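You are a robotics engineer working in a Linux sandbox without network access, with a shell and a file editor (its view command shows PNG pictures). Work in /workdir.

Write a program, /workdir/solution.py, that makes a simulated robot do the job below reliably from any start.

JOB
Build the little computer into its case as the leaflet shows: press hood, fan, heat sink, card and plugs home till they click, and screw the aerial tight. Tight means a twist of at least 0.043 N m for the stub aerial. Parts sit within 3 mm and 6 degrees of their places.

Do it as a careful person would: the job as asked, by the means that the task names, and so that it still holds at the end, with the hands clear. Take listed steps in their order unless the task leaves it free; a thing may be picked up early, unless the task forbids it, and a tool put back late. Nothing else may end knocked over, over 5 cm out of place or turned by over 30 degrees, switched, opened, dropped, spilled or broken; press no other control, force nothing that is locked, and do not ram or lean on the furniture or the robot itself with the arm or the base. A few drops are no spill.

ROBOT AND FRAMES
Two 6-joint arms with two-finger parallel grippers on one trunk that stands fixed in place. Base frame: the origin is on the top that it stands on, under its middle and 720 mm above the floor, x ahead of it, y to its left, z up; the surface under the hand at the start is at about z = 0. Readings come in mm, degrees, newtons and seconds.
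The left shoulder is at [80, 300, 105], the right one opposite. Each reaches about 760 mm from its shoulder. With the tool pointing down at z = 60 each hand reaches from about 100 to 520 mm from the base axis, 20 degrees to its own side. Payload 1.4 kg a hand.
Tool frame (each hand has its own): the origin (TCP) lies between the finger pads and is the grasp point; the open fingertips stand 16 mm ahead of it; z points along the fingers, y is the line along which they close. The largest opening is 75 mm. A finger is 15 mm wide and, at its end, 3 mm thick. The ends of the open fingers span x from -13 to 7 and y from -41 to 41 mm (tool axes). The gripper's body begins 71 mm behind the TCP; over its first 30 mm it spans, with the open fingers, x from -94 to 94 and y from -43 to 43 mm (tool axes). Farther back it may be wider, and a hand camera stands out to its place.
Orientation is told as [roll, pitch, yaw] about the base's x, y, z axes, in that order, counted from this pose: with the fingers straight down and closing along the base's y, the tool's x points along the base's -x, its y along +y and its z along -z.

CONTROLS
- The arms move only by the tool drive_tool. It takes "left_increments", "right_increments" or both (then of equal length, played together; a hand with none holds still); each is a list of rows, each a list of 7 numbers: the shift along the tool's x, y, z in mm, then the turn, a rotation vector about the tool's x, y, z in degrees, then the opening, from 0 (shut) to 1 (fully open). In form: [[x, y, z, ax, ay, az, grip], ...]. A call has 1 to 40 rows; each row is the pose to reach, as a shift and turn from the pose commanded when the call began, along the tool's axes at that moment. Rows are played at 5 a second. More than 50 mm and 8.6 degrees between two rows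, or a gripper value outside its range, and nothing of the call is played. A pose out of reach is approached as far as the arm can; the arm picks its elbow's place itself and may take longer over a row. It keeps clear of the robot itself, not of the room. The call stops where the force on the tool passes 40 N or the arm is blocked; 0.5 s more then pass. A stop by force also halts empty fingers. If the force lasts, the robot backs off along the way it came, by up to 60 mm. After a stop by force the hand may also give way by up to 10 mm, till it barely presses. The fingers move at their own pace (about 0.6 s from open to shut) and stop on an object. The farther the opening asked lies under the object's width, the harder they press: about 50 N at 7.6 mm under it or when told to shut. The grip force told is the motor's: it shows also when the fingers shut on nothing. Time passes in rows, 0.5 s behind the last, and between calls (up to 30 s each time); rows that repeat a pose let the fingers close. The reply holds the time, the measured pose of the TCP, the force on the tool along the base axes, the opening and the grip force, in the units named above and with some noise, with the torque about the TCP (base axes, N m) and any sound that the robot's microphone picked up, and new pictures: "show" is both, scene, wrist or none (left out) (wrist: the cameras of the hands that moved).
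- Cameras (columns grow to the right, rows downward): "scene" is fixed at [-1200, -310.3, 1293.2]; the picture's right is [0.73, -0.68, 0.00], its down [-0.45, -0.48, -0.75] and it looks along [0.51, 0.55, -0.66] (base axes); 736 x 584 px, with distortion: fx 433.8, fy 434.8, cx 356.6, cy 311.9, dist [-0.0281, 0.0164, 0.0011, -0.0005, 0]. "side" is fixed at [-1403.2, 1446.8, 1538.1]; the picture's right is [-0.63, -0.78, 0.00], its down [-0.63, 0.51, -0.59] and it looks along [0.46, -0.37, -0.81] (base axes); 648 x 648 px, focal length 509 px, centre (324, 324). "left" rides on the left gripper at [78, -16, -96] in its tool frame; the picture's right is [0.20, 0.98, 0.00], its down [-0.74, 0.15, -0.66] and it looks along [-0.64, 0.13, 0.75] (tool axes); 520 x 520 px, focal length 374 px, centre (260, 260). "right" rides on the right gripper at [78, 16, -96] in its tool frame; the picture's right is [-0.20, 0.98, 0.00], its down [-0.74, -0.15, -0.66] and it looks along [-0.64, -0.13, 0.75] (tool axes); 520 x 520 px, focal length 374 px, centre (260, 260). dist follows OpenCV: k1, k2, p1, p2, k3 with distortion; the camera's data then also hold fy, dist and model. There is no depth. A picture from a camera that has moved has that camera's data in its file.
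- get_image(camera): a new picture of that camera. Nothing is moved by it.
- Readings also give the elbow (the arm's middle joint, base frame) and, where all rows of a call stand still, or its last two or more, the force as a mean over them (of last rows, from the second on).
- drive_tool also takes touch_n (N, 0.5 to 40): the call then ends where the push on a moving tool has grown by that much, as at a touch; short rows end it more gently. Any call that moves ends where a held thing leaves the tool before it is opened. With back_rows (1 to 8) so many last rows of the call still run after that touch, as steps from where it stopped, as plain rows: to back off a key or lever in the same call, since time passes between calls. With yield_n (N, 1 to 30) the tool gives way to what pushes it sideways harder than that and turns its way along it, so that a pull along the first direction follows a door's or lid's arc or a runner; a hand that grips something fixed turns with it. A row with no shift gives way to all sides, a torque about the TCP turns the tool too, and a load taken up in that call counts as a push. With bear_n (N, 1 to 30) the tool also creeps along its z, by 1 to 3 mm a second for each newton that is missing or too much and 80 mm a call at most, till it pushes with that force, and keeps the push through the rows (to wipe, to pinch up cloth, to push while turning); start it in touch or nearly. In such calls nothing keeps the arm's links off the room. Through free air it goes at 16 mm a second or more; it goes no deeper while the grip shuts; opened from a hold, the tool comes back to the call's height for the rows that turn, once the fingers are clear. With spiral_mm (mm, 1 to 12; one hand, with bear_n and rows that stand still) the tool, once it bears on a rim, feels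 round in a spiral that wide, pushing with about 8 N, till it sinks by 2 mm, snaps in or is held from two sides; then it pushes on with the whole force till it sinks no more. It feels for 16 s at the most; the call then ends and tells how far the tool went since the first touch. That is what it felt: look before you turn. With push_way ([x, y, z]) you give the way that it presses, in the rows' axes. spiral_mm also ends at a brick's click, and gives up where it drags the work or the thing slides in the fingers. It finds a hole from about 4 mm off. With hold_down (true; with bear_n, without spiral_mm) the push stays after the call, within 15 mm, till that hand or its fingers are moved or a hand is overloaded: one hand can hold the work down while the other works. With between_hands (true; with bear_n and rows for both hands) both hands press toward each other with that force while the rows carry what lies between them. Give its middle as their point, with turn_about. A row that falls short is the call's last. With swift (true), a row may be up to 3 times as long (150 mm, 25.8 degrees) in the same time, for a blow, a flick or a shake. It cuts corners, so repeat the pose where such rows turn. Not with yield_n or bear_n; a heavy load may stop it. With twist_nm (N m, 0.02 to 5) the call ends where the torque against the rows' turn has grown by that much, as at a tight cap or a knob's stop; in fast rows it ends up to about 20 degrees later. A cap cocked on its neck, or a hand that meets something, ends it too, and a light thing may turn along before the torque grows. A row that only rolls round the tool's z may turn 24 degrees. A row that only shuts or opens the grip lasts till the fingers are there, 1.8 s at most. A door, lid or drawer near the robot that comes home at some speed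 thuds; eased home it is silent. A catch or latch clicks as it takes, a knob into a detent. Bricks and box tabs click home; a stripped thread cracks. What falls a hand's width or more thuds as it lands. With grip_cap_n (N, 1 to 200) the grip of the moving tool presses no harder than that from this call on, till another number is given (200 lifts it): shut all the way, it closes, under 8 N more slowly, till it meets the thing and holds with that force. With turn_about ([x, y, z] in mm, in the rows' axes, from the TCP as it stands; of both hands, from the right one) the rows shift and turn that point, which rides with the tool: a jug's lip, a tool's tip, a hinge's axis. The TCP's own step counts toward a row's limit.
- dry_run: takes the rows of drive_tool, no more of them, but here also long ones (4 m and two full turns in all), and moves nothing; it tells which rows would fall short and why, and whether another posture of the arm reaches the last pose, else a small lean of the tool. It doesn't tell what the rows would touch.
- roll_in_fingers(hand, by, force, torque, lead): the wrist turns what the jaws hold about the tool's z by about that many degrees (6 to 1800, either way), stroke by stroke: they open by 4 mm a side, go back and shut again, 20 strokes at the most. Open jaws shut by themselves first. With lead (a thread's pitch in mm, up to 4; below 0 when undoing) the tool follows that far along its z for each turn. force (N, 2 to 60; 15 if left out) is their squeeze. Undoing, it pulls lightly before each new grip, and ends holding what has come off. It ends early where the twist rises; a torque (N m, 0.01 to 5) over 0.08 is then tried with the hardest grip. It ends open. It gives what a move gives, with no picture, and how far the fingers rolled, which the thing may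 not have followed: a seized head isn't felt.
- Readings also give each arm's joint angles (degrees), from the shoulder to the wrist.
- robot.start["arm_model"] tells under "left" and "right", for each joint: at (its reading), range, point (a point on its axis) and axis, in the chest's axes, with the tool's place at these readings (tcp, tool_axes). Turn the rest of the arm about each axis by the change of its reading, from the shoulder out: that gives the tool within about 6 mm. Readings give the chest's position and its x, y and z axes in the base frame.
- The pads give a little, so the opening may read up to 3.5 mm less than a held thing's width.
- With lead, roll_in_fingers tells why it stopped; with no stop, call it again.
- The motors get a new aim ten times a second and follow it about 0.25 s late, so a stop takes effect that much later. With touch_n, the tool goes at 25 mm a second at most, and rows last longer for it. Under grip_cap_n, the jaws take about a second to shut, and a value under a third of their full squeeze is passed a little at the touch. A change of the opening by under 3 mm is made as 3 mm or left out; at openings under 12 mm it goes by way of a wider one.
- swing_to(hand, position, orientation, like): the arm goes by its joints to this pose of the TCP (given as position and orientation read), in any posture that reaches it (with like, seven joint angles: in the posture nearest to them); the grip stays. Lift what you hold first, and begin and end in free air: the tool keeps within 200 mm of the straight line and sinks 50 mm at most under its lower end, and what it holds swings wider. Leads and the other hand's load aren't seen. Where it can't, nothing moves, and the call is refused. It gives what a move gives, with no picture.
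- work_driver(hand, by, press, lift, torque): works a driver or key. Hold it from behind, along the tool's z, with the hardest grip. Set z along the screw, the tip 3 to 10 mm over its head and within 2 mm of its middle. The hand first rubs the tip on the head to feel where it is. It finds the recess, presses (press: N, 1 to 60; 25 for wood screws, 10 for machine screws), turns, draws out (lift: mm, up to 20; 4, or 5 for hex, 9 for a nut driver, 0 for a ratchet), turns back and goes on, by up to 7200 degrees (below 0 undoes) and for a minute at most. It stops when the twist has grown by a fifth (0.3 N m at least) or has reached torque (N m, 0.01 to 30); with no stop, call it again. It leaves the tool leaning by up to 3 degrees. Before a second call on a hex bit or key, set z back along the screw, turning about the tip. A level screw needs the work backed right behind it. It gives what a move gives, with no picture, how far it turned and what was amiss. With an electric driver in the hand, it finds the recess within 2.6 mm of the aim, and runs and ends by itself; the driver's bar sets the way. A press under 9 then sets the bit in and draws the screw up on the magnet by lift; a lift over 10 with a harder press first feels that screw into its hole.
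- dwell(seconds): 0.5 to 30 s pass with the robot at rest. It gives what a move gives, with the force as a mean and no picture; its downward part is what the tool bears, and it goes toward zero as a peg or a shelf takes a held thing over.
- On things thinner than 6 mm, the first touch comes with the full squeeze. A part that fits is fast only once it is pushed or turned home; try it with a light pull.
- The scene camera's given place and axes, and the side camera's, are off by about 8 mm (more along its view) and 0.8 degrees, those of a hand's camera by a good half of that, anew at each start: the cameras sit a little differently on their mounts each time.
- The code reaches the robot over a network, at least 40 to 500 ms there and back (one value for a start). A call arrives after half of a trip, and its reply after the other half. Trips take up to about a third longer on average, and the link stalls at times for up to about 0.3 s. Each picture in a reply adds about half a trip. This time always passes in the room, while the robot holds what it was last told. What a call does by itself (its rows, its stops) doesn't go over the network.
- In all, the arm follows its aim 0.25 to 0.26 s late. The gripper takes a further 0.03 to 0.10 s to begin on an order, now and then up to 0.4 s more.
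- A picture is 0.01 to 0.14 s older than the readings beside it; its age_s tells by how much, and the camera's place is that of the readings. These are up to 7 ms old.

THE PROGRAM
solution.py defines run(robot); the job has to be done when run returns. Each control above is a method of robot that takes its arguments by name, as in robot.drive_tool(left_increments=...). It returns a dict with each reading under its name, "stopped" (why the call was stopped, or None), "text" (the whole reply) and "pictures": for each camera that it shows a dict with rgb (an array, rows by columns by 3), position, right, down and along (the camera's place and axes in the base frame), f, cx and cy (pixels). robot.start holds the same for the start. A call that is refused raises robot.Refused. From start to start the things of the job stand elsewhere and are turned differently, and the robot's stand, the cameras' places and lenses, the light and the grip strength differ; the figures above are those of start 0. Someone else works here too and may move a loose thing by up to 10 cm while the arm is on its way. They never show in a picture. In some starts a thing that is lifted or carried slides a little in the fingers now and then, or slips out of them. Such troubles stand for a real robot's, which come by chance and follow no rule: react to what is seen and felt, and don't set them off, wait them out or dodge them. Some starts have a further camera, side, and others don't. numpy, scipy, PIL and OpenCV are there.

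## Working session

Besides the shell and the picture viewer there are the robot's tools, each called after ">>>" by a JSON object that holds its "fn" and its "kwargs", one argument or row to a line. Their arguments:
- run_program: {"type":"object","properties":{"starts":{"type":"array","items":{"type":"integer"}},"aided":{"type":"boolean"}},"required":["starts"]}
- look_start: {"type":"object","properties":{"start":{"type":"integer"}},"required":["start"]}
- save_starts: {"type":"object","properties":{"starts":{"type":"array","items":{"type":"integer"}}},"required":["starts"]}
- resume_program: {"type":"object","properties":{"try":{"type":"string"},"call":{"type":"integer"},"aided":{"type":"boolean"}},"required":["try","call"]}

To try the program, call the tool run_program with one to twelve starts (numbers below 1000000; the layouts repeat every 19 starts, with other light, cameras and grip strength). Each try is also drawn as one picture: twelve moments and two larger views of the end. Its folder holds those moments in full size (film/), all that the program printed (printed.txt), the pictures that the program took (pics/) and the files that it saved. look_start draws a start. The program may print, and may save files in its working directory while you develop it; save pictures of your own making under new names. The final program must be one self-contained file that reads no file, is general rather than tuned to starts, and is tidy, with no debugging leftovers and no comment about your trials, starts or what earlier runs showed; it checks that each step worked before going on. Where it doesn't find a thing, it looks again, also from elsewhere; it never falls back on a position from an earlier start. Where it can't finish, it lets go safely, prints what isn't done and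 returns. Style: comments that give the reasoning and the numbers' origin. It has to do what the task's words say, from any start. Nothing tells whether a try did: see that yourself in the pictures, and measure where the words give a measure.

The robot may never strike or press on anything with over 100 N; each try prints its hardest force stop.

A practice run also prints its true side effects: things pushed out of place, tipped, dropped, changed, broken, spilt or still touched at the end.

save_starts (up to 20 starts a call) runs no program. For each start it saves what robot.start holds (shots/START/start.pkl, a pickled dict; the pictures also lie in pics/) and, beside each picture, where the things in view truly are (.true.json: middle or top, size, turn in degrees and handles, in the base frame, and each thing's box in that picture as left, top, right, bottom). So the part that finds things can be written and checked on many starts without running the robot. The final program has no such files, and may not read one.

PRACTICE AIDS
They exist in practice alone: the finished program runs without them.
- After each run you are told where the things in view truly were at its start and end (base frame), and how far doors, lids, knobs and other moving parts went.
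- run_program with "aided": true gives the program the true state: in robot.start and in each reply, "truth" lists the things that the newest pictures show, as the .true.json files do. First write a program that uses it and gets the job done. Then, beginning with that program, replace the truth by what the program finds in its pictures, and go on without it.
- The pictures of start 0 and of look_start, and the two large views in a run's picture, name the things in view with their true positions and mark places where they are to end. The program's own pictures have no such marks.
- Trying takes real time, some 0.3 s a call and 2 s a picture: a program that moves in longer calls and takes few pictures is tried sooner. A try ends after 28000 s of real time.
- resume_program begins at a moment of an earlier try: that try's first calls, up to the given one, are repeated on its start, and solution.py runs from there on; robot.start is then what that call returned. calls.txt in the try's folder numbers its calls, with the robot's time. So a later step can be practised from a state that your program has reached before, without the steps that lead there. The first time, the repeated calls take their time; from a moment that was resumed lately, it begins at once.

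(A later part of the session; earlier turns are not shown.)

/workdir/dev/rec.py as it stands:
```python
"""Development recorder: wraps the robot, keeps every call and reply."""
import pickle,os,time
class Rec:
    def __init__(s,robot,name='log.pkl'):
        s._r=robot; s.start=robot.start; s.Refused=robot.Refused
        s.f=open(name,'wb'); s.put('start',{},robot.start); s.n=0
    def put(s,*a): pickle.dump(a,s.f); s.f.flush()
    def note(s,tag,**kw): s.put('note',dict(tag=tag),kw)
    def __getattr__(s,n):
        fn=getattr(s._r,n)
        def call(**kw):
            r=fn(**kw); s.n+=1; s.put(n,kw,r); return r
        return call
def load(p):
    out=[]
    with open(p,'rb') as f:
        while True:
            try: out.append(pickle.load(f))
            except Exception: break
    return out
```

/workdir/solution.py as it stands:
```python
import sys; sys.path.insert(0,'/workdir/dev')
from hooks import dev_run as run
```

```bash
cd /workdir; cat src/p7_job.py
```

```text
# ---------------------------------------------------------------------------------------------
# The job.

class Job(Planner):
    # Where to aim in turn, in the tool's x and y, if a part that looks lined up does not go in.
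    # Its place in the fingers is least sure along x, toward the camera.
    ASIDES = ((0, 0), (0, 0), (1, 0), (-1, 0), (0, 0.9), (0, -0.9), (1.9, 0), (-1.9, 0), (1, 1), (-1, -1), (1, -1), (-1, 1))

    def __init__(self, robot):
        super().__init__(robot)
        self.origin = None  # what the held part was taken from, and its pose there
        self.tight = False

    def seat_of(self, plan):
        return self.belief.where(plan.host) @ plan.seat

    def over(self, side, goal, rise, slant=False, **options):
        self.park(OTHER[side])
        self.travel(side, self.above(side, goal, rise, slant), show="wrist", **options)

    def behold(self, side, name):
        """Measures a part and what it stands on; one of the two must be seen."""
        names = self.hosts(name) + [name]
        if not any(self.look(side, *names)):
            raise self.lose(name)

    # --- Taking a part.

    def straddle(self, part, hold):
        """Brings the open fingers down on both sides of the part; or, for a hold of no width, shut ones onto it."""
        side, arm, belief = hold.side, self.arms[hold.side], self.belief
        # The fingers line up just over the part's top, where a landing's swing touches nothing.
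        rise, slant, hindered = self.clearing(part, hold, belief.where(part.name)), self.is_loose(part), 0
        self.over(side, belief.where(part.name) @ hold.grasp, rise, slant, grip=hold.width and (hold.width + self.SPARE) / WIDEST)
        for i in range(10):
            self.behold(side, part.name)
            hover = self.reach(side, raised(belief.where(part.name) @ hold.grasp, rise, slant), lean=25, margin=5)
            error = diff(belief.tool_at(side, hover), belief.where(side))
            print("  hover", error.round(2), arm.surprise.round(2))  #D
            if norm(error[:2]) > 1.8 + 0.2 * i or abs(error[2]) > 3 + 0.2 * i or norm(error[3:]) > 1.8 + 0.2 * i:
                self.land(side, hover, slant, show="wrist")
                continue
            for j in range(3):
                self.glide(side, belief.where(part.name) @ hold.grasp, show="wrist")
                self.behold(side, part.name)
                error = diff(belief.where(part.name) @ hold.grasp, belief.where(side))
                print("  down", error.round(2), arm.surprise.round(2), arm.reply[side + "_ft_force"])  #D
                if part.name in self.fallen:  # the fingertips go right down to the table, and may meet it 3 mm early
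                    upward = (belief.where(part.name) @ hold.grasp)[2, :3]
                    error[:3] -= upward * np.clip(upward @ error[:3], 0, 3)
                if norm(error[:2]) < 2.6 + 0.4 * j + 0.1 * i and abs(error[2]) < 2.5 + 0.6 * j and norm(error[3:]) < 4:
                    return
                if norm(error[:3]) > (5 if j else 8) or abs(error[1]) > 5:  # the hand stands on something
                    hindered += 1
                    break
            self.withdraw(side, part.name)
            if hindered > 1:
                break
        if part.name in self.fallen:  # it may not lie as it seemed to
            self.merits[part.name] = 0.0
        raise Trouble(f"the fingers do not get round the {part.name}")

    def check_grip(self, side):
        """The pads give, so the opening reads up to 3.5 mm less than the part's width."""
        opening = self.arms[side].opening
        if not self.hold.width - 4.2 < opening < self.hold.width + 3.5:
            raise Trouble(f"the fingers stand {opening} mm apart, for a part of {self.hold.width}")

    def check_hold(self, plan):
        self.check_grip(plan.hold.side)
        if norm(diff(plan.hold.grasp, self.present_hold().grasp)[3:]) > 8:
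            raise Slid(f"the {self.held[plan.hold.side]} has turned in the fingers")

    def pick(self, part, hold):
        side, arm, belief = hold.side, self.arms[hold.side], self.belief
        self.hold = hold
        self.straddle(part, hold)
        self.origin = belief.parent[part.name], belief.local[part.name]
        arm.drive([arm.aim] * 2, grip=0, grip_cap_n=200, show="wrist")
        if arm.opening < 1 and self.look(side, part.name) == [False]:
            self.fall(part.name)
        self.check_grip(side)
        belief.attach(part.name, side)
        self.held[side] = part.name
        self.fallen.pop(part.name, None)
        self.stir(part.name, self.CLOSING)
        self.look(side, part.name)
        self.glide(side, raised(belief.where(side), 25, self.origin[0] == "table"), show="wrist")
        self.check_grip(side)
        self.look(side, part.name)
        print("  lifted", arm.opening, diff(inv(hold.grasp), belief.local[part.name]).round(2), arm.surprise.round(2))  #D

    def drag(self, part):
        """Draws a part out of a spot where no hand can take it, pressing on it with the shut fingers' rubber."""
        self.hold, shift = self.choose_drag(part) or (None, None)
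        if self.hold:
            print("DRAG", part.name, self.hold.side, round(self.hold.lean), shift.round())  #D
            side, arm = self.hold.side, self.arms[self.hold.side]
            self.straddle(part, self.hold)
            rows = [arm.joints] * 3 + self.line_to(side, pose(shift) @ self.belief.where(side), 5)
            self.bear(side, [row + arm.load(row, TIPS, 8) for row in rows])
            self.belief.local[part.name] = pose(shift) @ self.belief.local[part.name]
            self.relax(side)
            self.withdraw(side, part.name)

    def stir(self, name, spread):
        self.belief.loosen(name, self.in_fingers(name, spread))
        self.stirred.add(name)

    # --- Putting it in.

    def offset(self, part, plan):
        """Looks how far the part is from its seat, in the seat's axes; also tells whether both were seen."""
        side, root = plan.hold.side, self.root(plan.host)
        around = [name for name in ("hood", root, "board") if name == root or root == "base" and name in self.seated]
        self.check_grip(side)
        *place, load = self.look(side, *around, part.name)
        if False in place and True not in place:
            raise self.lose(root)
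        self.check_hold(plan)
        error = diff(self.seat_of(plan), self.belief.where(part.name))
        print("  offset", part.name, error.round(2), place, load, self.arms[side].surprise.round(2), self.arms[side].reply[side + "_ft_force"], self.arms[side].reply["time_s"])  #D
        return error, any(place) and load is not False

    def line_up(self, part, plan, aside):
        """Brings the held part to hang where the shoulder alone will swing it onto its place, and
        returns its height. Each landing scatters by about 0.6 mm, so it is repeated until one is good."""
        side, arm, belief = plan.hold.side, self.arms[plan.hold.side], self.belief
        hover, low, unseen = part.lead + self.HOVER, False, 0
        for i in range(16):
            (error, seen), local = self.offset(part, plan), belief.local[part.name]
            goal = flat(*belief.where(side)[:2, :2] @ aside) @ self.seat_of(plan) @ flat(z=part.lead)
            passing = flat(*belief.where(plan.host)[:2, :2] @ part.inward) @ goal
            miss = diff(goal, belief.tool_at(side, arm.swing(arm.joints, local[:3, 3], error[2] - part.lead)) @ local)
            if part.turns == ROUND:
                miss[5] = 0
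            print("  miss", miss.round(2))  #D
            if seen and norm(miss[:2]) < part.play + 0.04 * i and abs(error[2] - hover) < 3 and norm(miss[3:]) < 1.2 + 0.08 * i:
                return error[2]
            unseen += not seen
            if unseen > 3:
                raise Trouble(f"the {part.name} and its place are not both in view")
            # The first landing at a new place may be 5 mm off, so it keeps clear of everything;
            # a part that has come to rest on something, or is not seen, goes back up there.
            if low:
                ready = error[2] < hover + 3.5 and arm.push() < 6
            else:
                ready = error[2] < part.clear + 6 and norm(diff(passing, belief.where(part.name))[:2]) < 2.5 + 0.15 * i
            if seen and ready:
                joints = arm.swing(self.reach(side, (goal if low else passing) @ inv(local), 3, 3), local[:3, 3], -self.HOVER)
            else:
                joints = self.reach(side, flat(z=part.clear - part.lead) @ passing @ inv(local), 8, 4)
            low = seen and ready
            self.land(side, joints, show="wrist")
        raise Trouble(f"the {part.name} does not come to hang over its place")

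    def touched(self, plan):
        """A touch may shift the base or the holder on the table."""
        if plan.host != "table":
            self.belief.loosen(self.root(plan.host), (0.3, 0.3, 0.02, 0.02, 0.02, 0.2))

    def dip(self, plan, drop):
        """Lowers the held part by the shoulder alone: several joints would not keep in step. Where
        it meets something, each mm that is left over presses with about 0.7 N."""
        side, arm = plan.hold.side, self.arms[plan.hold.side]
        rows = [arm.swing(arm.aimed(), self.foot(side), d) for d in np.linspace(0, drop, int(drop / 3) + 2)[1:]]
        self.bear(side, rows + rows[-1:] * 2, show="wrist")
        self.touched(plan)

    def lower(self, plan, height):
        """Sinks the held part to this height over its seat at 20 mm a second, and lets it bear with about 4 N."""
        side, arm = plan.hold.side, self.arms[plan.hold.side]
        local = self.belief.local[self.held[side]]
        rows = self.line_to(side, flat(z=height - 1) @ self.seat_of(plan) @ inv(local), 4)
        self.bear(side, rows + [rows[-1] + arm.load(rows[-1], local[:3, 3], 3)] * 3, show="wrist")
        self.touched(plan)

    def press(self, plan):
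        """Presses the held part straight down, harder and harder, until something clicks.
        Push fits need up to 24 N; the gears' give costs a tenth of what is asked."""
        side, arm = plan.hold.side, self.arms[plan.hold.side]
        clicks, start = arm.clicks, arm.joints
        for low, high in ((4, 20), (20, 27), (27, 34)):
            loads = [arm.load(start, self.foot(side), force) for force in (*np.linspace(low, high, 5)[1:], high, high)]
            self.bear(side, [start + load + arm.LAG * np.clip(load, -1, 1) for load in loads])
            print("  press", high, arm.reply[side + "_ft_force"], (arm.joints - start).round(1))  #D
            if arm.clicks > clicks or arm.reply["stopped"]:
                break
        self.touched(plan)
        self.stir(self.held[side], self.PRESSED)

    def relax(self, side):
        """Takes the push off, or the hand would plunge when it lets go."""
        for _ in range(3):
            self.bear(side, [self.arms[side].joints] * 2, show="wrist")
            print("  relaxed", self.arms[side].reply[side + "_ft_force"])  #D
            if self.arms[side].push() < 6:
                break

    def insert(self, part, plan):
        """Puts the held part on its pins, socket or stud, and presses it till it clicks."""
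        side, arm, belief = plan.hold.side, self.arms[plan.hold.side], self.belief
        snaps, rest = (part.clicks, part.rest) if plan.host == part.host else (False, 0)
        self.check_hold(plan)
        self.over(side, self.seat_of(plan) @ self.present_hold().grasp, part.clear)
        clicks = arm.clicks
        # Seen from low down, a slim upright part measures up to 1.3 mm further from the camera than it is.
        eye = carry(plan.hold.grasp, belief.local[side + " eye"][:3, 3])
        bias = np.interp(np.degrees(np.arctan2(eye[2], norm(eye[:2]))), (45, 66), (1.3, 0)) * (part.name in IN_HOLDER)
        for aside in np.array(self.ASIDES) - (bias, 0):
            height = self.line_up(part, plan, aside)
            self.dip(plan, height - part.lead + 6)
            error, _ = self.offset(part, plan)
            print("  DIPPED", part.name, aside, error.round(1))  #D
            if error[2] < part.caught and norm(error[:2]) < 4:
                if part.lead > 6 and error[2] > rest + 1.5:
                    self.lower(plan, rest)
                if snaps and arm.clicks == clicks:
                    self.press(plan)
                self.relax(side)
                if snaps and arm.clicks > clicks:
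                    return
                # A click may go unheard. Short of it a part stands 3 mm high or more, so one that is seen down is home.
                error, seen = self.offset(part, plan)
                if error[2] < rest + 2 and (seen or not snaps):
                    return
            print("RETRY", part.name)  #D
            self.glide(side, flat(z=part.clear - error[2]) @ belief.where(side), show="wrist")
        raise Trouble(f"the {part.name} does not go in")

    # --- Letting go.

    def withdraw(self, side, name):
        """Draws the open fingers up clear of the part."""
        tool, top = self.belief.where(side), PARTS[name].shape.heights(self.belief.where(name))[1]
        self.glide(side, raised(tool, top + 15 - carry(tool, TIPS)[2], self.is_loose(PARTS[name])), show="wrist")

    def release(self, side, host):
        arm, belief, name = self.arms[side], self.belief, self.held[side]
        belief.attach(name, host)
        belief.loosen(name, self.play_of(name) / 4)
        self.held[side] = None
        arm.drive([arm.aim] * 2, grip=(self.hold.width + 7) / WIDEST)
        self.withdraw(side, name)

    def settle(self, part, plan):
        """Lets go of a part that is home. One that has clicked is fast; the others must be seen to stay."""
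        side, home = plan.hold.side, plan.seat @ flat(z=part.rest)
        self.seated.append(part.name)
        self.release(side, part.host)
        seen = self.look(side, *self.hosts(part.name), part.name)[-1]
        error = diff(home, self.belief.local[part.name])
        print("  settled", part.name, seen, error.round(1))  #D
        if not part.clicks and (seen is False or norm(error[:3]) > 3 or norm(error[3:5 if part.turns == ROUND else 6]) > 6):
            self.seated.remove(part.name)
            if seen is False:
                self.fall(part.name)
            raise Trouble(f"the {part.name} has not stayed in its place")
        self.belief.put(part.name, part.host, home, (0.3, 0.3, 0.2, 0.3, 0.3, 0.4))

    def stand(self, part, plan):
        """Brings the held part down on the table."""
        side, belief = plan.hold.side, self.belief
        self.check_hold(plan)
        self.over(side, plan.seat @ self.present_hold().grasp, 25)
        for height in (25, 14):
            self.look(side, part.name)
            self.check_hold(plan)
            self.land(side, self.reach(side, flat(z=height) @ plan.seat @ self.present_hold().grasp), show="wrist")
        # With nothing else in view the table's height is in doubt by some mm, so the part is felt down.
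        for depth in (2, 6, 10):
            self.lower(plan, -depth)
            print("  set down", depth, diff(self.seat_of(plan), belief.where(part.name)).round(1), self.arms[side].push())  #D
            if belief.where(part.name)[2, 3] > plan.seat[2, 3] - depth:
                break
        self.relax(side)

    def set_down(self, part, plan):
        """Leaves the held part on the table, or back in the holder."""
        (self.stand if plan.host == "table" else self.insert)(part, plan)
        self.release(plan.hold.side, plan.host)
        if plan.host == "table" and tilt_of(plan.seat) > 4:
            self.fall(part.name)
        elif plan.host == "table":
            self.stand_on_table(part.name, self.belief.where(part.name), 5)
            self.merits[part.name] = self.FOUND

    # --- The aerial.

    def round_aerial(self, side, yaw):
        """A hold 2 mm further from the fingers' straight edge than usual: once tight, the aerial tends to roll off it."""
        return Hold(side, flat(0, 0, PARTS["aerial"].holds[0][2] + 2, yaw) @ DOWN @ pose((2, 0, 0) - TIPS), 10.8)

    def stroke_room(self):
        """The hand, and the yaws from and to which it can best turn round the aerial: up to 160 degrees."""
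        at, options = self.belief.where("aerial"), []
        for side in self.arms:
            eases = [self.ease(PARTS["aerial"], self.round_aerial(side, yaw), at, 0, self.SPARE, self.EASY) for yaw in range(0, 360, 20)] * 2
            for first, count in itertools.product(range(18), range(2, 9)):
                least = min(eases[first:first + count + 1])
                if least > -np.inf:
                    options.append((count + least / 4, side, 20 * (first + count), 20 * first))
        if not options:
            raise Trouble("no hand can turn round the aerial")
        return max(options)[1:]

    def stroke(self, side, grasps, squeeze):
        """One stroke clockwise with a light push, and back with open fingers. Returns the twist at
        its end, or None if the fingers have come off; with no squeeze, that is the wrist's own friction."""
        arm, belief = self.arms[side], self.belief
        poses = [belief.where("aerial") @ grasp for grasp in grasps]
        if squeeze:
            arm.drive([arm.aim] * 2, grip=0, grip_cap_n=squeeze)
            self.check_grip(side)
        whole = self.bear(side, [row + arm.load(row, TIPS, 3 * bool(squeeze)) for row in self.rows_through(side, poses[1:])])
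        twist = arm.reply[side + "_wrist_torque"][2] if whole and arm.opening > self.hold.width - 2.5 else None
        print("  stroke", squeeze, twist, arm.opening, arm.reply[side + "_ft_force"])  #D
        self.bear(side, [arm.joints])
        arm.drive([arm.aim] * 2, grip=(self.hold.width + 11) / WIDEST)
        rows = self.rows_through(side, poses[-2::-1])
        self.play(side, rows, rows[-1:] * 3, show="wrist")
        belief.loosen("aerial", (0.1, 0.1, 0.4, 0.3, 0.3, 0))
        self.look(side, "base", "hood", "aerial")
        print("  back", diff(poses[0], belief.where(side)).round(1), arm.surprise.round(2), belief.local["aerial"][:3, 3].round(1))  #D
        return twist

    def screw(self):
        """Turns the aerial down stroke by stroke; its thread has three turns. The fingers limit the
        twist: squeezing with about 24 N they slip on it at some 0.12 N m, far under what strips it."""
        side, start, end = self.stroke_room()
        grasps = [self.round_aerial(side, yaw).grasp for yaw in np.linspace(start, end, int(np.ceil((start - end) / 7)) + 1)]
        self.hold = self.round_aerial(side, start)
        self.straddle(PARTS["aerial"], self.hold)
        # The wrist's friction is 0.035 N m as a rule, and each reading scatters by 0.015. So two of
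        # the last three strokes must show well over the 0.043 that is asked.
        friction, twists = max(self.stroke(side, grasps, 0) or 0, 0.035), []
        for turned in range(0, 8 * 360, start - end):
            twist = self.stroke(side, grasps, 20 if turned < 6 * 360 else 40)
            twists += [] if twist is None else [twist - friction]
            if len(twists) > 1 and min(twists[-1], max(twists[-3:-1])) > 0.075:
                self.tight = True
                break
        self.withdraw(side, "aerial")
        print("SCREWED", turned, friction, np.round(twists, 2))  #D
        if not self.tight:
            raise Trouble("the aerial does not get tight")

    # --- From the first look to the last.

    def begin(self):
        for side in self.arms:
            self.see_fingers(side, self.picture(side))
        for side in self.arms:
            self.play(side, [self.PARKED])
        self.survey()
        self.robot.mark(self, "surveyed")  #D

    def advance(self, part):
        """Brings one part from wherever it is into its place."""
        for _ in range(6):
            self.locate(part.name)
            if part.name in self.seated:
                break
            plan, why = self.choose(part), f"no hand can bring the {part.name} to its place"
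            if not plan and part.name in self.held.values():
                raise Trouble(why)
            if not plan:
                if part.name in self.missed and self.is_loose(part):
                    self.drag(part)
                raise self.lose(part.name, why)
            print("PLAN", part.name, plan.hold.side, plan.hold.width, round(plan.hold.lean), plan.host, round(plan.merit, 1), *(["tilt", round(tilt_of(plan.seat))] if tilt_of(plan.seat) > 1 else []))  #D
            if part.name not in self.held.values():
                self.pick(part, plan.hold)
                self.robot.mark(self, part.name[:4] + "_picked")  #D
            if plan.host == "table":
                self.set_down(part, plan)
            else:
                self.insert(part, plan)
                self.settle(part, plan)
                self.robot.mark(self, part.name[:4] + "_done")  #D
        if part.name not in self.seated:
            raise Trouble(f"the {part.name} finds no place to be taken from")
        if part.name == "aerial":
            self.screw()

    def recover(self, keep):
        """Gets the hands out of trouble: up into free air, and empty unless they keep their load."""
        for side, arm in self.arms.items():
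            name = self.held[side]
            arm.steady()
            if name:
                arm.drive([arm.aim] * 3)  # fingers that have lost their part take a moment to shut
                if arm.opening < self.hold.width - 4.2:
                    self.held[side] = None
                    self.fall(name)
                    self.robot.mark(self, "dropped")  #D
            elif self.hold and self.hold.side == side and arm.grip < 0.01 < arm.opening - 1:
                arm.drive([arm.aim] * 2, grip=(self.hold.width + self.SPARE) / WIDEST)
            tool = self.belief.where(side)
            if tool[2, 3] < 135:
                self.play(side, self.leg(side, arm.joints, 140))
            if self.held[side] and not keep:
                self.set_down(PARTS[name], Plan(0, self.present_hold(), *self.origin))

    def install(self, part):
        self.hold, self.failed, trouble = None, [], None
        for _ in range(12):
            try:
                if trouble:
                    self.recover(keep=isinstance(trouble, (Missing, Slid)))
                return self.advance(part)
            except Lost:
                raise
            except Trouble as new:
                print(f"Trouble with the {part.name}: {new}.")
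                trouble = new
                if self.hold and not isinstance(new, (Missing, Slid)):
                    self.failed.append(self.hold)
        raise Trouble(f"the {part.name} has failed twelve times")

    def finish(self):
        """Leaves the hands empty and clear, as far as that can be done safely."""
        for action in (lambda: self.recover(keep=False), lambda: self.park("left"), lambda: self.park("right")):
            try:
                action()
            except Trouble as trouble:
                print(f"While clearing the hands: {trouble}.")


def run(robot):
    job = Job(robot)
    parts = [part for part in PARTS.values() if part.host]
    try:
        job.begin()
        for part in parts:
            job.install(part)
    except Trouble as trouble:
        print(f"Giving up: {trouble}.")
    job.finish()
    undone = [f"the {part.name} is not in its place" for part in parts if part.name not in job.seated]
    undone += [] if job.tight else ["the aerial is not tight"]
    print("Not done: " + "; ".join(undone) + "." if undone else "Done: all parts are in, and the aerial is tight.")
```

```bash
cd /workdir; cat dev/build.py; cat dev/lg.sh; ls runs | tail -15; grep -av '^   see\|^   sight' runs/038_start272/verbose.txt | awk '/PLAN aerial/{f=1} f' | head -150 | cut -c1-200
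```

```text
"""python build.py [dev|final]"""
import glob,sys
src=''.join(open(f).read() for f in sorted(glob.glob('/workdir/src/p*.py')))
open('/workdir/dev/main.py','w').write(src)
mode=sys.argv[1] if len(sys.argv)>1 else ''
if mode=='final':
    open('/workdir/solution.py','w').write(''.join(l for l in src.splitlines(True) if not l.rstrip().endswith('#D')))
if mode=='dev':
    open('/workdir/solution.py','w').write("import sys; sys.path.insert(0,'/workdir/dev')\nfrom hooks import dev_run as run\n")
#!/bin/bash
grep -a "^PLAN\|^DROP\|^FOUND\|^Trouble\|^Giving\|^While\|^STATE.*done\|^SCREWED\|^RETRY\|^END\|force" /workdir/runs/$1/verbose.txt | grep -v "  stroke\|^  " | cut -c1-${2:-150} | uniq -c | sed 's/^ *1 //'
036_start249
037_start256
037_start269
038_start266
038_start267
038_start268
038_start270
038_start271
038_start272
038_start273
038_start274
038_start275
038_start288
038_start294
038_start307
PLAN aerial right 10.8 20 board -8.0
  hover [  3.71  -2.88 -17.46   1.07   1.08   1.16] [-0.22 -0.68 -0.11  0.19  0.48 -0.03]
  hover [ 0.39 -0.82  1.37 -0.29  0.37  0.17] [-0.04  0.69 -0.19  0.07  0.22  0.14]
  down [ 2.27  1.51  0.65 -0.07  0.43  0.01] [ 0.05 -0.14  0.39 -0.09 -0.05  0.03] [-0.8, -1.4, 2.4]
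  down [ 1.08  2.28  0.59 -0.35  0.06 -0.07] [-0.12 -0.11  0.37  0.03 -0.34 -0.16] [-0.9, -0.8, -2.1]
   WIDE aerial
  lifted 9.6 [-1.97  1.59  0.64  0.99  1.82  0.08] [-0.04 -1.08  1.07 -0.74 -0.02 -0.03]
STATE 397 aeri_picked t 491.1 cpu 60.1
  offset aerial [ 5.92 -9.41 58.8  -0.8   1.31  1.11] [True, True, True] True [ 0.66 -0.73  0.04  0.52  0.37 -0.02] [0.3, 0.5, 1.6] 496.2
  miss [11.34 -7.22  1.36  1.8  -4.36  0.  ]
  offset aerial [-1.31  4.48 30.13  0.19  0.16 -0.57] [True, True, True] True [-0.03  0.27 -0.92  0.57  0.15  0.25] [0.8, 0.6, 2.1] 499.3
  miss [ 2.41  5.68  0.61  1.3  -2.38  0.  ]
  offset aerial [ 0.6   3.8  26.01  0.15 -0.28 -0.03] [True, True, True] True [-0.12  0.13  0.22  0.05  0.06 -0.14] [0.0, -1.7, 0.7] 502.4
  miss [ 3.94  4.82  0.48  1.06 -2.38  0.  ]
  offset aerial [-1.39  2.1   8.66 -0.47  0.25  0.15] [True, True, None] True [-0.13  0.24  0.27 -0.52 -0.25 -0.14] [1.0, 0.8, 1.8] 505.4
  miss [-0.04  2.19  0.04 -0.39  0.07  0.  ]
  offset aerial [-0.95 -0.34  9.86 -0.19  0.39  0.08] [True, True, None] True [ 0.05 -0.18  0.62 -0.38  0.02 -0.01] [0.3, -0.2, 1.4] 508.6
  miss [ 0.55 -0.17  0.07 -0.05  0.08  0.  ]
  offset aerial [-1.23 -0.17  6.71  0.05  0.14 -0.16] [True, True, None] True [ 0.05 -0.18  0.62 -0.38  0.02 -0.01] [-0.6, -3.3, 2.9] 511.2
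  DIPPED aerial [-1.19  0.  ] [-1.2 -0.2  6.7  0.   0.1 -0.2]
RETRY aerial
  offset aerial [-3.39 -0.44 28.55  0.14  0.65 -0.26] [True, True, True] True [-0.04  0.04 -0.15 -0.2   0.11 -0.08] [-3.8, -8.6, -3.8] 513.9
  miss [ 0.09  0.69  0.55  1.18 -1.69  0.  ]
  offset aerial [-0.37  1.33 27.16  0.13 -0.12  0.03] [True, True, True] True [ 0.07  0.61 -0.93  0.4   0.08  0.02] [1.5, 2.2, 2.3] 517.0
  miss [ 3.    2.4   0.54  1.1  -2.33  0.  ]
  offset aerial [ 0.3   1.67 10.75 -0.24  0.42  0.21] [True, True, None] True [ 0.12 -0.13  0.43 -0.25  0.06 -0.03] [1.4, 0.3, 1.6] 520.3
  miss [ 1.91  1.89  0.09 -0.06  0.    0.  ]
  offset aerial [-1.47 -0.11 14.38 -0.6   0.82 -0.14] [True, True, None] True [-0.09 -0.74  0.66 -0.36 -0.17  0.13] [0.4, -1.4, 1.9] 523.5
  miss [ 0.57  0.3   0.19 -0.25  0.01  0.  ]
  offset aerial [-1.01  0.5   6.67 -0.09  0.09 -0.39] [True, True, None] True [-0.09 -0.74  0.66 -0.36 -0.17  0.13] [-0.1, -1.5, 4.5] 526.5
  DIPPED aerial [-1.19  0.  ] [-1.   0.5  6.7 -0.1  0.1 -0.4]
RETRY aerial
  offset aerial [-0.87  0.61 29.19 -0.15  0.47 -0.41] [True, True, None] True [-0.05 -0.72  0.97 -0.64 -0.05 -0.01] [-4.4, -7.0, -3.4] 529.1
  miss [ 1.72  1.78  0.59  0.92 -1.96  0.  ]
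  offset aerial [ 2.65  3.15 10.35 -0.03  0.04  0.07] [True, True, None] True [ 0.02  0.03  0.13  0.23  0.06 -0.02] [-0.1, -1.4, 1.9] 532.2
  miss [ 3.27  3.35  0.09  0.13 -0.33  0.  ]
  offset aerial [-2.68  1.16 14.82 -0.38  1.1  -0.13] [True, True, None] True [-0.18 -0.56  0.28 -0.39  0.09 -0.13] [1.3, 0.1, 2.3] 535.2
  miss [-1.54  1.61  0.21 -0.01  0.25  0.  ]
  offset aerial [-0.16 -1.35 11.81 -0.06  0.31  0.03] [True, True, None] True [ 0.2   0.32 -0.66  0.62  0.15  0.15] [0.6, -0.9, 1.0] 538.4
  miss [ 0.63 -1.06  0.13  0.18 -0.21  0.  ]
  offset aerial [-1.73  0.22 10.57 -0.24  0.35  0.08] [True, True, None] True [-0.14  0.31 -0.39  0.12 -0.13 -0.2 ] [1.7, 1.7, 1.2] 541.5
  miss [-1.09  0.44  0.09 -0.07 -0.04  0.  ]
  offset aerial [-0.85 -1.13 10.24 -0.23  0.24 -0.13] [True, True, None] True [ 0.04  0.48 -0.58  0.34 -0.06  0.19] [1.6, 2.5, 2.1] 544.7
  miss [-0.25 -0.94  0.09 -0.07 -0.12  0.  ]
  offset aerial [ 1.75 -0.15  7.07 -0.18  0.04 -0.04] [True, True, None] True [ 0.   -0.15  1.17 -0.55 -0.09  0.1 ] [-0.3, -2.5, -0.1] 547.8
  miss [ 1.94 -0.14  0.   -0.18  0.03  0.  ]
  offset aerial [ 0.25  0.39 11.22 -0.27  0.25  0.08] [True, True, None] True [-0.1  -0.06  0.12  0.14 -0.22 -0.14] [0.7, -0.7, 0.0] 551.0
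  miss [ 0.97  0.65  0.11 -0.06 -0.21  0.  ]
  offset aerial [-1.47  0.04 10.34 -0.08  0.79 -0.06] [True, True, None] True [ 0.09 -0.24  0.67 -0.73  0.24  0.06] [1.8, 1.9, 2.2] 554.2
  miss [-0.86  0.24  0.09  0.08  0.42  0.  ]
  offset aerial [-1.58  0.1   6.64  0.12  0.44 -0.28] [True, True, None] True [ 0.09 -0.24  0.67 -0.73  0.24  0.06] [-1.4, -5.3, 0.7] 557.1
  DIPPED aerial [-0.19  0.  ] [-1.6  0.1  6.6  0.1  0.4 -0.3]
RETRY aerial
  offset aerial [-2.17 -0.07 31.17  0.18  0.86 -0.33] [True, True, True] True [-0.   -0.11 -0.52  0.41  0.08 -0.03] [-4.1, -7.7, -3.7] 559.8
  miss [ 2.44  1.16  0.65  1.35 -1.78  0.  ]
  offset aerial [ 1.31  0.68 28.83 -0.13  0.07  0.22] [True, True, True] True [ 0.14 -0.52  0.68 -0.29 -0.11  0.02] [1.0, -0.5, 2.5] 562.9
  miss [ 5.75  1.81  0.59  0.91 -2.34  0.  ]
  offset aerial [-4.08  3.93 14.49 -0.35  0.81 -0.16] [True, True, None] True [-0.31  0.1  -0.76  0.23 -0.06 -0.14] [1.4, -0.1, 2.2] 566.0
  miss [-1.1   4.33  0.2  -0.   -0.01  0.  ]
  offset aerial [-4.65 -0.26 12.19 -0.4   0.67  0.  ] [True, True, None] True [-0.11  0.17 -0.42 -0.01 -0.08 -0.12] [1.4, -0.4, 1.7] 569.2
  miss [-1.93  0.02  0.13 -0.16  0.11  0.  ]
  offset aerial [-0.67  0.93  7.12 -0.08 -0.17 -0.12] [True, True, None] True [-0.06  0.21  0.51 -0.07 -0.06  0.11] [-0.1, -1.2, 0.1] 572.4
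  miss [ 1.43  0.91 -0.   -0.08 -0.18  0.  ]
  offset aerial [-2.53 -1.6  14.15 -0.34  0.82  0.1 ] [True, True, None] True [ 0.16 -0.37  0.04 -0.03  0.05  0.05] [1.1, 0.3, 2.3] 575.6
  miss [ 0.41 -1.2   0.19  0.    0.04  0.  ]
  offset aerial [-3.32 -1.12 14.06 -0.15  0.66  0.01] [True, True, True] True [ 0.12  0.23 -0.98  0.66  0.13  0.06] [1.1, -0.4, 2.2] 578.8
  miss [-0.39 -0.73  0.18  0.19 -0.11  0.  ]
  offset aerial [-3.02 -0.57  6.51  0.28  0.04 -0.12] [True, True, None] True [ 0.12  0.23 -0.98  0.66  0.13  0.06] [1.3, 1.2, 6.4] 581.8
  DIPPED aerial [-2.19  0.  ] [-3.  -0.6  6.5  0.3  0.  -0.1]
RETRY aerial
  offset aerial [-3.31 -0.88 15.96  0.69 -0.62 -0.12] [True, True, None] True [ 0.    0.69  1.28 -1.21  0.05  0.02] [-1.9, -3.6, -2.8] 584.5
  miss [-1.1   0.53  0.23  1.12 -1.6   0.  ]
  offset aerial [ 0.16  1.73 29.82  0.14  0.28  0.03] [True, True, True] True [ 0.06 -0.15 -0.04  0.06  0.18 -0.08] [0.4, -0.5, 1.8] 587.7
  miss [ 3.7   3.81  0.61  1.22 -2.24  0.  ]
  offset aerial [ 3.02  2.85 10.2   0.01 -0.14  0.06] [True, True, None] True [-0.03 -0.1   0.38  0.3   0.03  0.  ] [-0.8, -3.2, -0.9] 590.7
  miss [ 4.56  3.93  0.08  0.17 -0.5   0.  ]
  offset aerial [-4.08 -3.1  21.53 -0.71  1.48  0.15] [True, True, True] True [ 0.07 -0.38 -1.45  0.83 -0.13 -0.15] [1.4, 3.0, 8.5] 593.9
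  miss [-1.33 -1.41  0.39 -0.02 -0.1   0.  ]
  offset aerial [-3.75  0.88 29.89 -0.17  0.78 -0.  ] [True, True, True] True [-0.1   0.07 -0.41 -0.39  0.05 -0.16] [1.4, -0.1, 2.0] 597.3
  miss [-0.23  2.94  0.61  0.9  -1.73  0.  ]
  offset aerial [ 0.76  1.63 27.75 -0.08 -0.01  0.01] [True, True, True] True [-0.06 -0.22  0.41 -0.23 -0.13 -0.07] [1.8, 0.0, 2.2] 600.3
  miss [ 4.11  3.61  0.56  0.91 -2.3   0.  ]
  offset aerial [ 0.09  1.35  8.14 -0.12  0.04  0.09] [True, True, None] True [-0.    0.39 -0.04 -0.01  0.   -0.02] [1.3, 0.2, 1.6] 603.4
  miss [ 1.37  2.31  0.02 -0.06 -0.09  0.  ]
  offset aerial [-1.55 -1.95 14.57 -0.6   0.56 -0.12] [True, True, None] True [-0.04 -0.17 -0.37  0.38 -0.24  0.18] [0.2, 0.1, 1.9] 606.6
  miss [ 0.48 -0.62  0.19 -0.23 -0.27  0.  ]
  offset aerial [-1.16 -2.43 13.03 -0.14  0.49 -0.04] [True, True, None] True [ 0.25  0.12 -0.58  0.47  0.17  0.19] [-0.4, 0.2, 2.2] 609.7
  miss [ 0.7  -1.19  0.15  0.15 -0.17  0.  ]
  offset aerial [-1.38 -2.01 12.29 -0.41  0.57 -0.04] [True, True, None] True [ 0.05 -0.2   0.15 -0.11 -0.11  0.13] [0.4, 0.5, 2.1] 612.9
  miss [ 0.39 -0.81  0.13 -0.15 -0.01  0.  ]
  offset aerial [-0.95 -1.84  6.57 -0.14  0.12 -0.09] [True, True, None] True [ 0.05 -0.2   0.15 -0.11 -0.11  0.13] [-0.1, -3.2, 1.9] 615.7
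  DIPPED aerial [-1.19  0.9 ] [-0.9 -1.8  6.6 -0.1  0.1 -0.1]
RETRY aerial
  offset aerial [-1.67 -1.96  9.92  0.4  -1.08 -0.13] [True, True, None] True [-0.17  1.47  1.24 -1.51  0.05  0.02] [-4.3, -8.7, -8.7] 618.5
  miss [-0.18 -2.7   0.07  0.54 -1.4   0.  ]
  offset aerial [-2.27  5.05 29.63  0.16  0.45 -0.18] [True, True, True] True [-0.12  0.17 -0.5   0.12  0.07 -0.17] [0.8, 0.3, 2.7] 621.7
  miss [ 1.2   5.27  0.61  1.21 -2.05  0.  ]
  offset aerial [-0.19  3.15 29.08 -0.03  0.49 -0.12] [True, True, None] True [ 0.06 -0.61  0.92 -0.72  0.21  0.13] [0.5, 0.0, 2.0] 624.8
  miss [ 3.24  3.36  0.59  1.01 -1.95  0.  ]
  offset aerial [ 0.63  3.36  9.97 -0.24  0.01  0.18] [True, True, None] True [-0.1   0.33 -0.29  0.22 -0.17 -0.09] [1.1, 1.1, 2.0] 627.9
  miss [ 2.13  2.63  0.08 -0.1  -0.32  0.  ]
  offset aerial [-2.93  2.23 15.71 -0.25  0.81 -0.13] [True, True, None] True [-0.23 -0.17 -0.61  0.57  0.05 -0.14] [0.6, -0.1, 2.7] 631.0
  miss [-0.78  1.8   0.23  0.16 -0.15  0.  ]
  offset aerial [-0.3   1.72 29.11  0.05  0.18  0.1 ] [True, True, True] True [ 0.19  0.2  -0.66  0.35  0.05  0.01] [0.4, 0.0, 2.3] 634.3
  miss [ 3.13  1.95  0.6   1.09 -2.26  0.  ]
  offset aerial [ 1.11  2.66  8.66 -0.31  0.12  0.08] [True, True, None] True [ 0.02  0.01  0.59 -0.3  -0.13  0.07] [1.1, 0.5, 1.9] 637.3
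  miss [ 2.45  1.84  0.04 -0.23 -0.07  0.  ]
  offset aerial [-1.89 -0.39 13.47 -0.3   0.69 -0.06] [True, True, None] True [ 0.15 -0.1  -0.28  0.17  0.08  0.14] [-0.3, 0.0, 2.6] 640.4
  miss [ 0.   -0.93  0.17  0.01 -0.02  0.  ]
  offset aerial [-0.18  0.78 10.49  0.02  0.36 -0.  ] [True, True, None] True [ 0.15 -0.14  0.43 -0.07  0.25  0.08] [0.4, -0.4, 1.6] 643.5
  miss [ 1.38  0.07  0.09  0.19 -0.02  0.  ]
  offset aerial [-2.16  0.01 13.06 -0.43  0.56  0.06] [True, True, None] True [-0.03  0.02 -0.4   0.21 -0.2  -0.03] [0.4, 0.8, 3.0] 646.7
  miss [-0.31 -0.55  0.16 -0.14 -0.1   0.  ]
  offset aerial [-1.2   0.98  6.58 -0.07  0.12 -0.2 ] [True, True, None] True [-0.03  0.02 -0.4   0.21 -0.2  -0.03] [-1.2, -3.4, 4.3] 649.7
  DIPPED aerial [-1.19 -0.9 ] [-1.2  1.   6.6 -0.1  0.1 -0.2]
RETRY aerial
  offset aerial [-1.9   0.84 26.94  0.12  0.14 -0.25] [True, True, True] True [-0.08  0.37 -0.48  0.19  0.03 -0.05] [-4.6, -7.9, -4.3] 652.3
  miss [-0.48  1.89  0.53  1.06 -2.05  0.  ]
  offset aerial [ 3.34  4.61 24.81  0.21 -0.36 -0.14] [True, True, None] True [-0.11 -0.17  0.95 -0.48  0.06 -0.04] [1.6, 1.5, 2.2] 655.5
  miss [ 4.61  5.57  0.49  1.06 -2.35  0.  ]
  offset aerial [ 1.45  2.91 29.21 -0.08  0.39 -0.23] [True, True, True] True [-0.1  -0.44  0.52 -0.4   0.13  0.1 ] [1.5, 0.3, 2.3] 658.7
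  miss [ 3.07  4.06  0.61  0.98 -2.07  0.  ]
  offset aerial [ 2.68  2.26  6.96  0.07 -0.17  0.2 ] [True, True, None] True [ 0.07  0.63 -0.17  0.14  0.07 -0.05] [1.4, 1.5, 3.2] 661.8
  miss [ 2.01  2.26  0.    0.07 -0.17  0.  ]
  offset aerial [-0.53 -0.76 14.51 -0.4   0.76  0.11] [True, True, None] True [ 0.02 -0.17 -0.31  0.28 -0.12 -0.12] [1.1, 1.5, 2.7] 664.8
  miss [-0.32 -0.32  0.2  -0.05 -0.07  0.  ]
  offset aerial [-0.83  0.12 13.13 -0.32  0.69  0.19] [True, True, None] True [-0.13 -0.14 -0.16 -0.02 -0.09 -0.29] [0.4, 1.0, 1.7] 668.0
  miss [-0.77  0.49  0.16 -0.03  0.01  0.  ]
  offset aerial [-0.34 -0.94 11.42 -0.33  0.44 -0.12] [True, True, None] True [ 0.02  0.22 -0.38  0.14 -0.04  0.16] [0.5, -0.3, 2.2] 671.1
  miss [-0.48 -0.67  0.12 -0.12 -0.04  0.  ]
  offset aerial [-0.33 -0.88  6.67 -0.04  0.18 -0.08] [True, True, None] True [ 0.02  0.22 -0.38  0.14 -0.04  0.16] [-1.9, -6.1, 0.4] 673.9
  DIPPED aerial [0.71 0.  ] [-0.3 -0.9  6.7 -0.   0.2 -0.1]
RETRY aerial
  offset aerial [-0.54 -1.02 29.06 -0.06  0.65 -0.14] [True, True, True] True [-0.02 -0.59  0.75 -0.51  0.05  0.02] [-4.1, -7.5, -4.5] 676.6
  miss [ 4.64  0.09  0.57  0.99 -1.77  0.  ]
  offset aerial [-1.36  3.04 29.36 -0.06  0.08 -0.16] [True, True, True] True [-0.12 -0.14 -0.06  0.11 -0.06  0.05] [1.1, -0.1, 2.6] 679.7
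  miss [ 3.85  4.13  0.58  0.98 -2.38  0.  ]
  offset aerial [-3.07  1.35 11.39 -0.18  0.5   0.1 ] [True, True, None] True [ 0.09  0.32 -0.46  0.1   0.1  -0.02] [1.3, 0.5, 2.6] 682.8
  miss [0.38 1.58 0.09 0.02 0.02 0.  ]
  offset aerial [-2.5   0.35 13.05 -0.26  0.46  0.1 ] [True, True, None] True [-0.04 -0.3   0.13  0.12 -0.1  -0.14] [0.5, -1.2, 1.7] 686.0
  miss [ 1.14  0.67  0.14  0.02 -0.21  0.  ]
  offset aerial [-3.71 -1.09 10.1  -0.22  0.48 -0.05] [True, True, True] True [ 0.11  0.16  0.01 -0.1   0.08  0.13] [0.6, 0.3, 2.6] 689.1
  miss [-0.4  -0.94  0.06 -0.07  0.14  0.  ]
  offset aerial [-2.16 -0.97  6.58 -0.34  0.03 -0.02] [True, True, None] True [ 0.01  0.14  0.8  -0.59 -0.24  0.12] [-2.2, -4.9, 0.6] 692.3
  miss [ 0.73 -1.03 -0.03 -0.36  0.08  0.  ]
  offset aerial [-2.15 -0.21  9.6  -0.08  0.41  0.13] [True, True, None] True [ 0.09 -0.29  0.89 -0.47  0.11 -0.03] [0.2, -1.6, 1.5] 695.5
  miss [ 1.1  -0.08  0.05  0.04  0.13  0.  ]
  offset aerial [-3.75 -1.08 13.12 -0.29  0.32 -0.14] [True, True, None] True [ 0.    0.49 -1.26  0.9  -0.14  0.23] [0.1, 0.2, 2.1] 698.6
  miss [-0.1  -0.77  0.14 -0.01 -0.35  0.  ]
  offset aerial [-3.84 -0.61  6.43  0.13 -0.17 -0.16] [True, True, None] True [ 0.    0.49 -1.26  0.9  -0.14  0.23] [0.0, 1.0, 5.0] 701.8
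```

```bash
cd /workdir; cat dev/hooks.py; grep -a "DIPPED aerial\|Trouble\|PLAN aerial\|settled aerial\|SCREWED" runs/038_start272/verbose.txt | cut -c1-160; grep -a "^   see" runs/038_start272/verbose.txt | grep -a aerial | sed -n '1,30p' | cut -c1-200
```

```text
"""Development hooks: logs, overlays, truth-based finding."""
import sys,os,time,pickle; sys.path.insert(0,'/workdir/dev')
import main
from viz import *
from rec import Rec
REAL=sys.stdout
def quiet(): sys.stdout=open('verbose.txt','w',buffering=1)
def say(*a,**k): print(*a); print(*a,file=REAL,flush=True,**k)
TRUE={'base':'case base','holder':'plug holder','board':'computer board','heat sink':'heat sink','card':'servo card','hood':'case hood','fan':'cooling fan','aerial':'stub aerial','receiver':'trackball receiver','stick':'memory stick'}
def extra(r): return [l for l in r['text'].split('\n') if not l.startswith(('left_','right_','chest','time','head','stops so far')) and 'joints allow' not in l and 'mean force' not in l]
def truth_of(r,name):
    for t in r.get('truth') or []:
        if t['name']==TRUE[name]: return t
class Log(Rec):
    def __getattr__(s,n):
        fn=Rec.__getattr__(s,n)
        def call(**kw):
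            r=fn(**kw); s.last=r if 'time_s' in r else s.__dict__.get('last',r); s.dry=r['text'] if n=='dry_run' else s.__dict__.get('dry'); e=extra(r) if 'text' in r else []
            if (e and n not in('get_image','dry_run')) or r.get('stopped'): print(f'   [{s.n} {n} t={r.get("time_s")}]',r.get('stopped'),e,flush=True)
            return r
        return call
def install(job):
    os.makedirs('ov',exist_ok=True)
    cls=type(job); see0=cls.see; look0=cls.look
    def see(self,side,picture,name,*a,**k):
        t=time.process_time(); before=self.belief.local[name]
        ok=see0(self,side,picture,name,*a,**k); _,fit,others,at=self.last
        print(f'   see {self.robot.n} {name} {fit.score:.2f} px {fit.pixels:.0f} innov',diff(at,fit.at) if fit.score else None,'own',diff(before,self.belief.local[name]),f'{time.process_time()-t:.2f}s',{True:'',False:'FAIL',None:'HIDDEN'}[ok],flush=True)
        self._items.append((PARTS[name].shape,fit.at if fit.score else at,others)); self._txt+=f'\n{name} {fit.score:.2f}'; self._pic=picture
        self.robot.note('fit',name=name,side=side,at=fit.at,score=fit.score,info=fit.info,joints=self.arms[side].joints,world=self.belief.where(name))
        return ok
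    def look(self,side,*names,**k):
        self._items=[]; self._txt=f'{self.robot.n}'
        out=look0(self,side,*names,**k)
        if self._items: cv2.imwrite(f'ov/{self.robot.n:03d}.jpg',draw(self._pic,self._items,size=760,text=self._txt,pad=25),[1,92])
        return out
    cls.see=see; cls.look=look; job._items=[]; job._txt=''
def save(job,tag):
    rob=job.robot; job.robot=None
    rep={}
    for h,a in job.arms.items(): a.robot=None; rep[h]=a.reply; a.reply=None
    st={k:v for k,v in job.__dict__.items() if k not in('last','_items','_pic')}
    pickle.dump(st,open(f'state_{rob.n:03d}_{tag}.pkl','wb'))
    job.robot=rob
    for h,a in job.arms.items(): a.robot=rob; a.reply=rep[h]
    print('STATE',rob.n,tag,'t',rob.last.get('time_s'),'cpu',round(time.process_time(),1),flush=True)
def restore(robot,path):
    job=Job.__new__(Job); job.__dict__.update(pickle.load(open(path,'rb'))); job.robot=robot
    job.__dict__.setdefault('missed',set()); job.fallen=job.fallen if isinstance(job.fallen,dict) else dict.fromkeys(job.fallen,True)
    robot.n=int(os.path.basename(path).split('_')[1])
    for a in job.arms.values():
        a.robot=robot; a.reply=dict(robot.start); a.reply['pictures']={}
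    robot.last=robot.start
    return job
class Stop(Exception): pass
STOP_AT=()
def mark(self,job,tag):
    save(job,tag)
    if tag in STOP_AT: raise Stop
Log.mark=mark
def spotted(self,search,fit):
    print('  spot',self.n,[(round(search.evidence(f),1),round(f.score,2),carry(search.eye@f.at,search.shape.middle).round().tolist(),round(tilt_of(search.eye@f.at))) for f in search.fits[:2]],flush=True)
    cv2.imwrite(f'ov/{self.n:03d}.jpg',draw(search.picture,[(search.shape,fit.at,search.others)] if fit.score else [],scale=1.5,box=(0,0,520,520),text=f'{self.n} {search.evidence(fit):.1f}'),[1,88])
Log.spotted=spotted
def truth(self,name):
    t=truth_of(self.last,name); return t and (t['centre'],t['tilt'])
Log.truth=truth
def summary():
    L=open('verbose.txt').read().split('\n')
    n=lambda k: sum(l.lstrip().startswith(k) for l in L)
    out=[l[:150] for l in L if l.startswith(('Trouble','Giving','While','Not done','Done'))]
    print('plans',*[(lambda w:w[-5][0]+w[-1])(l.split(' tilt')[0].split())+('T' if 'table' in l else '') for l in L if l.startswith('PLAN')],'| retry',*[l[6:10] for l in L if l.startswith('RETRY')],'| wide',*[l.split()[1][:4] for l in L if l.lstrip().startswith('WIDE')],'|',*out,file=REAL)
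def dev_run(robot):
    quiet(); robot=Log(robot)
    job0=main.Job.__init__
    def init(self,r): job0(self,r); install(self)
    main.Job.__init__=init
    try: main.run(robot)
    except Stop: print('Giving up: stopped for development')
    finally:
        print('END',robot.n,robot.last.get('time_s'),time.process_time(),flush=True); summary()
Trouble with the board: the board is not where it was.
PLAN aerial right 10.8 20 board -8.0
  DIPPED aerial [-1.19  0.  ] [-1.2 -0.2  6.7  0.   0.1 -0.2]
  DIPPED aerial [-1.19  0.  ] [-1.   0.5  6.7 -0.1  0.1 -0.4]
  DIPPED aerial [-0.19  0.  ] [-1.6  0.1  6.6  0.1  0.4 -0.3]
  DIPPED aerial [-2.19  0.  ] [-3.  -0.6  6.5  0.3  0.  -0.1]
  DIPPED aerial [-1.19  0.9 ] [-0.9 -1.8  6.6 -0.1  0.1 -0.1]
  DIPPED aerial [-1.19 -0.9 ] [-1.2  1.   6.6 -0.1  0.1 -0.2]
  DIPPED aerial [0.71 0.  ] [-0.3 -0.9  6.7 -0.   0.2 -0.1]
  DIPPED aerial [-3.09  0.  ] [-3.8 -0.6  6.4  0.1 -0.2 -0.2]
  DIPPED aerial [-0.19  1.  ] [-0.5 -1.5  6.6  0.   0.1  0. ]
  DIPPED aerial [-2.19 -1.  ] [-3.2  1.5  1.5  0.4 -0.1 -0.3]
  settled aerial True [-1.9  0.7 -2.3 -0.2 -0.6 -0.4]
Trouble with the aerial: the aerial has not stayed in its place.
PLAN aerial left 10.8 0 board 0.0
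  DIPPED aerial [-0.25  0.  ] [ 0.5 -0.8  8.8 -0.6 -0.3  0.1]
  DIPPED aerial [-0.25  0.  ] [-0.8 -0.2  4.   0.4  0.1  0. ]
  settled aerial True [-0.9 -0.4  1.4 -0.1 -0.   0.1]
SCREWED 1120 0.035 [ 0.04 -0.02  0.02  0.02 -0.02  0.    0.12  0.14]
   see 387 aerial 0.74 px 387 innov [-1.22  0.3  -0.7  -0.62 -0.49  1.64] own [-0.54  0.17  0.05 -0.62 -0.55  0.  ] 0.06s 
   see 390 aerial 0.75 px 438 innov [-0.43  0.08 -0.52 -0.03 -0.05  1.09] own [-0.04  0.01 -0.05 -0.02 -0.06  0.  ] 0.05s 
   see 392 aerial 0.79 px 525 innov [-1.12  0.3  -0.63 -0.1   0.23  0.23] own [-0.15  0.07 -0.07 -0.02  0.12  0.  ] 0.02s 
   see 394 aerial 0.80 px 534 innov [-0.54  0.23 -0.03 -0.03  0.28  0.38] own [-0.08  0.04  0.06  0.01  0.16  0.  ] 0.02s 
   see 395 aerial 0.65 px 466 innov [-0.94 -0.83  0.12  0.8   1.74 -0.58] own [-1.31 -0.76 -0.11  0.77  1.75  0.22] 0.10s 
   see 397 aerial 0.62 px 502 innov [ 0.6  -0.75  0.4  -0.77 -0.   -1.38] own [0. 0. 0. 0. 0. 0.] 0.08s 
   see 400 aerial 0.60 px 504 innov [ 0.32 -0.92 -0.08 -1.08 -0.87  2.83] own [0. 0. 0. 0. 0. 0.] 0.05s 
   see 403 aerial 0.65 px 507 innov [ 0.3  -0.95  0.23 -1.01  0.09 -0.64] own [0. 0. 0. 0. 0. 0.] 0.06s 
   see 406 aerial 0.66 px 526 innov [ 1.82 -1.21 -0.03 -1.2  -1.23 -1.99] own [0. 0. 0. 0. 0. 0.] 0.06s 
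   see 409 aerial 0.60 px 507 innov [ 0.14 -0.92  0.04 -1.01 -0.12 -0.99] own [0. 0. 0. 0. 0. 0.] 0.07s 
   see 412 aerial 0.61 px 501 innov [ 0.14 -0.96  0.08 -1.04 -0.01 -1.13] own [0. 0. 0. 0. 0. 0.] 0.06s 
   see 414 aerial 0.63 px 487 innov [ 0.12 -0.96  0.01 -1.02  0.13 -1.63] own [0. 0. 0. 0. 0. 0.] 0.06s 
   see 416 aerial 0.65 px 504 innov [ 0.51 -1.    0.39 -1.06 -0.2  -0.48] own [0. 0. 0. 0. 0. 0.] 0.06s 
   see 419 aerial 0.67 px 529 innov [ 1.74 -1.18 -0.16 -1.18 -1.25 -1.67] own [0. 0. 0. 0. 0. 0.] 0.06s 
   see 422 aerial 0.59 px 507 innov [ 0.14 -0.91  0.   -1.01 -0.2  -1.59] own [0. 0. 0. 0. 0. 0.] 0.06s 
   see 425 aerial 0.61 px 503 innov [ 0.36 -0.99  0.18 -1.09 -0.43 -0.12] own [0. 0. 0. 0. 0. 0.] 0.06s 
   see 427 aerial 0.64 px 481 innov [ 0.28 -0.98  0.13 -1.08 -0.27 -1.52] own [0. 0. 0. 0. 0. 0.] 0.06s 
   see 429 aerial 0.66 px 511 innov [ 0.34 -0.95  0.17 -1.02 -0.08 -0.51] own [0. 0. 0. 0. 0. 0.] 0.06s 
   see 432 aerial 0.60 px 485 innov [ 0.36 -0.99  0.17 -1.08 -0.32 -0.95] own [0. 0. 0. 0. 0. 0.] 0.06s 
   see 435 aerial 0.61 px 507 innov [ 0.29 -0.97  0.17 -1.06 -0.27 -1.1 ] own [0. 0. 0. 0. 0. 0.] 0.06s 
   see 438 aerial 0.60 px 506 innov [ 0.6  -1.03  0.28 -1.13 -0.64 -1.29] own [0. 0. 0. 0. 0. 0.] 0.06s 
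   see 441 aerial 0.59 px 506 innov [ 0.45 -0.99  0.26 -1.06 -0.29 -0.89] own [0. 0. 0. 0. 0. 0.] 0.06s 
   see 444 aerial 0.63 px 499 innov [ 0.18 -0.95  0.08 -1.03 -0.1  -1.57] own [0. 0. 0. 0. 0. 0.] 0.06s 
   see 447 aerial 0.62 px 475 innov [ 0.16 -0.95 -0.03 -1.    0.03 -0.96] own [0. 0. 0. 0. 0. 0.] 0.07s 
   see 450 aerial 0.61 px 507 innov [ 0.23 -0.94  0.05 -1.02 -0.24 -1.66] own [0. 0. 0. 0. 0. 0.] 0.06s 
   see 453 aerial 0.60 px 503 innov [ 0.36 -0.97  0.16 -1.05 -0.31 -0.88] own [0. 0. 0. 0. 0. 0.] 0.06s 
   see 455 aerial 0.63 px 483 innov [ 0.33 -0.96  0.17 -1.03 -0.18 -2.19] own [0. 0. 0. 0. 0. 0.] 0.06s 
   see 457 aerial 0.66 px 513 innov [ 0.49 -0.99  0.31 -1.04 -0.25 -0.28] own [0. 0. 0. 0. 0. 0.] 0.06s 
   see 460 aerial 0.63 px 502 innov [ 0.32 -0.93  0.12 -1.01 -0.41  0.95] own [0. 0. 0. 0. 0. 0.] 0.06s 
   see 463 aerial 0.62 px 507 innov [ 0.24 -0.94  0.12 -1.   -0.15 -0.07] own [0. 0. 0. 0. 0. 0.] 0.06s 
```

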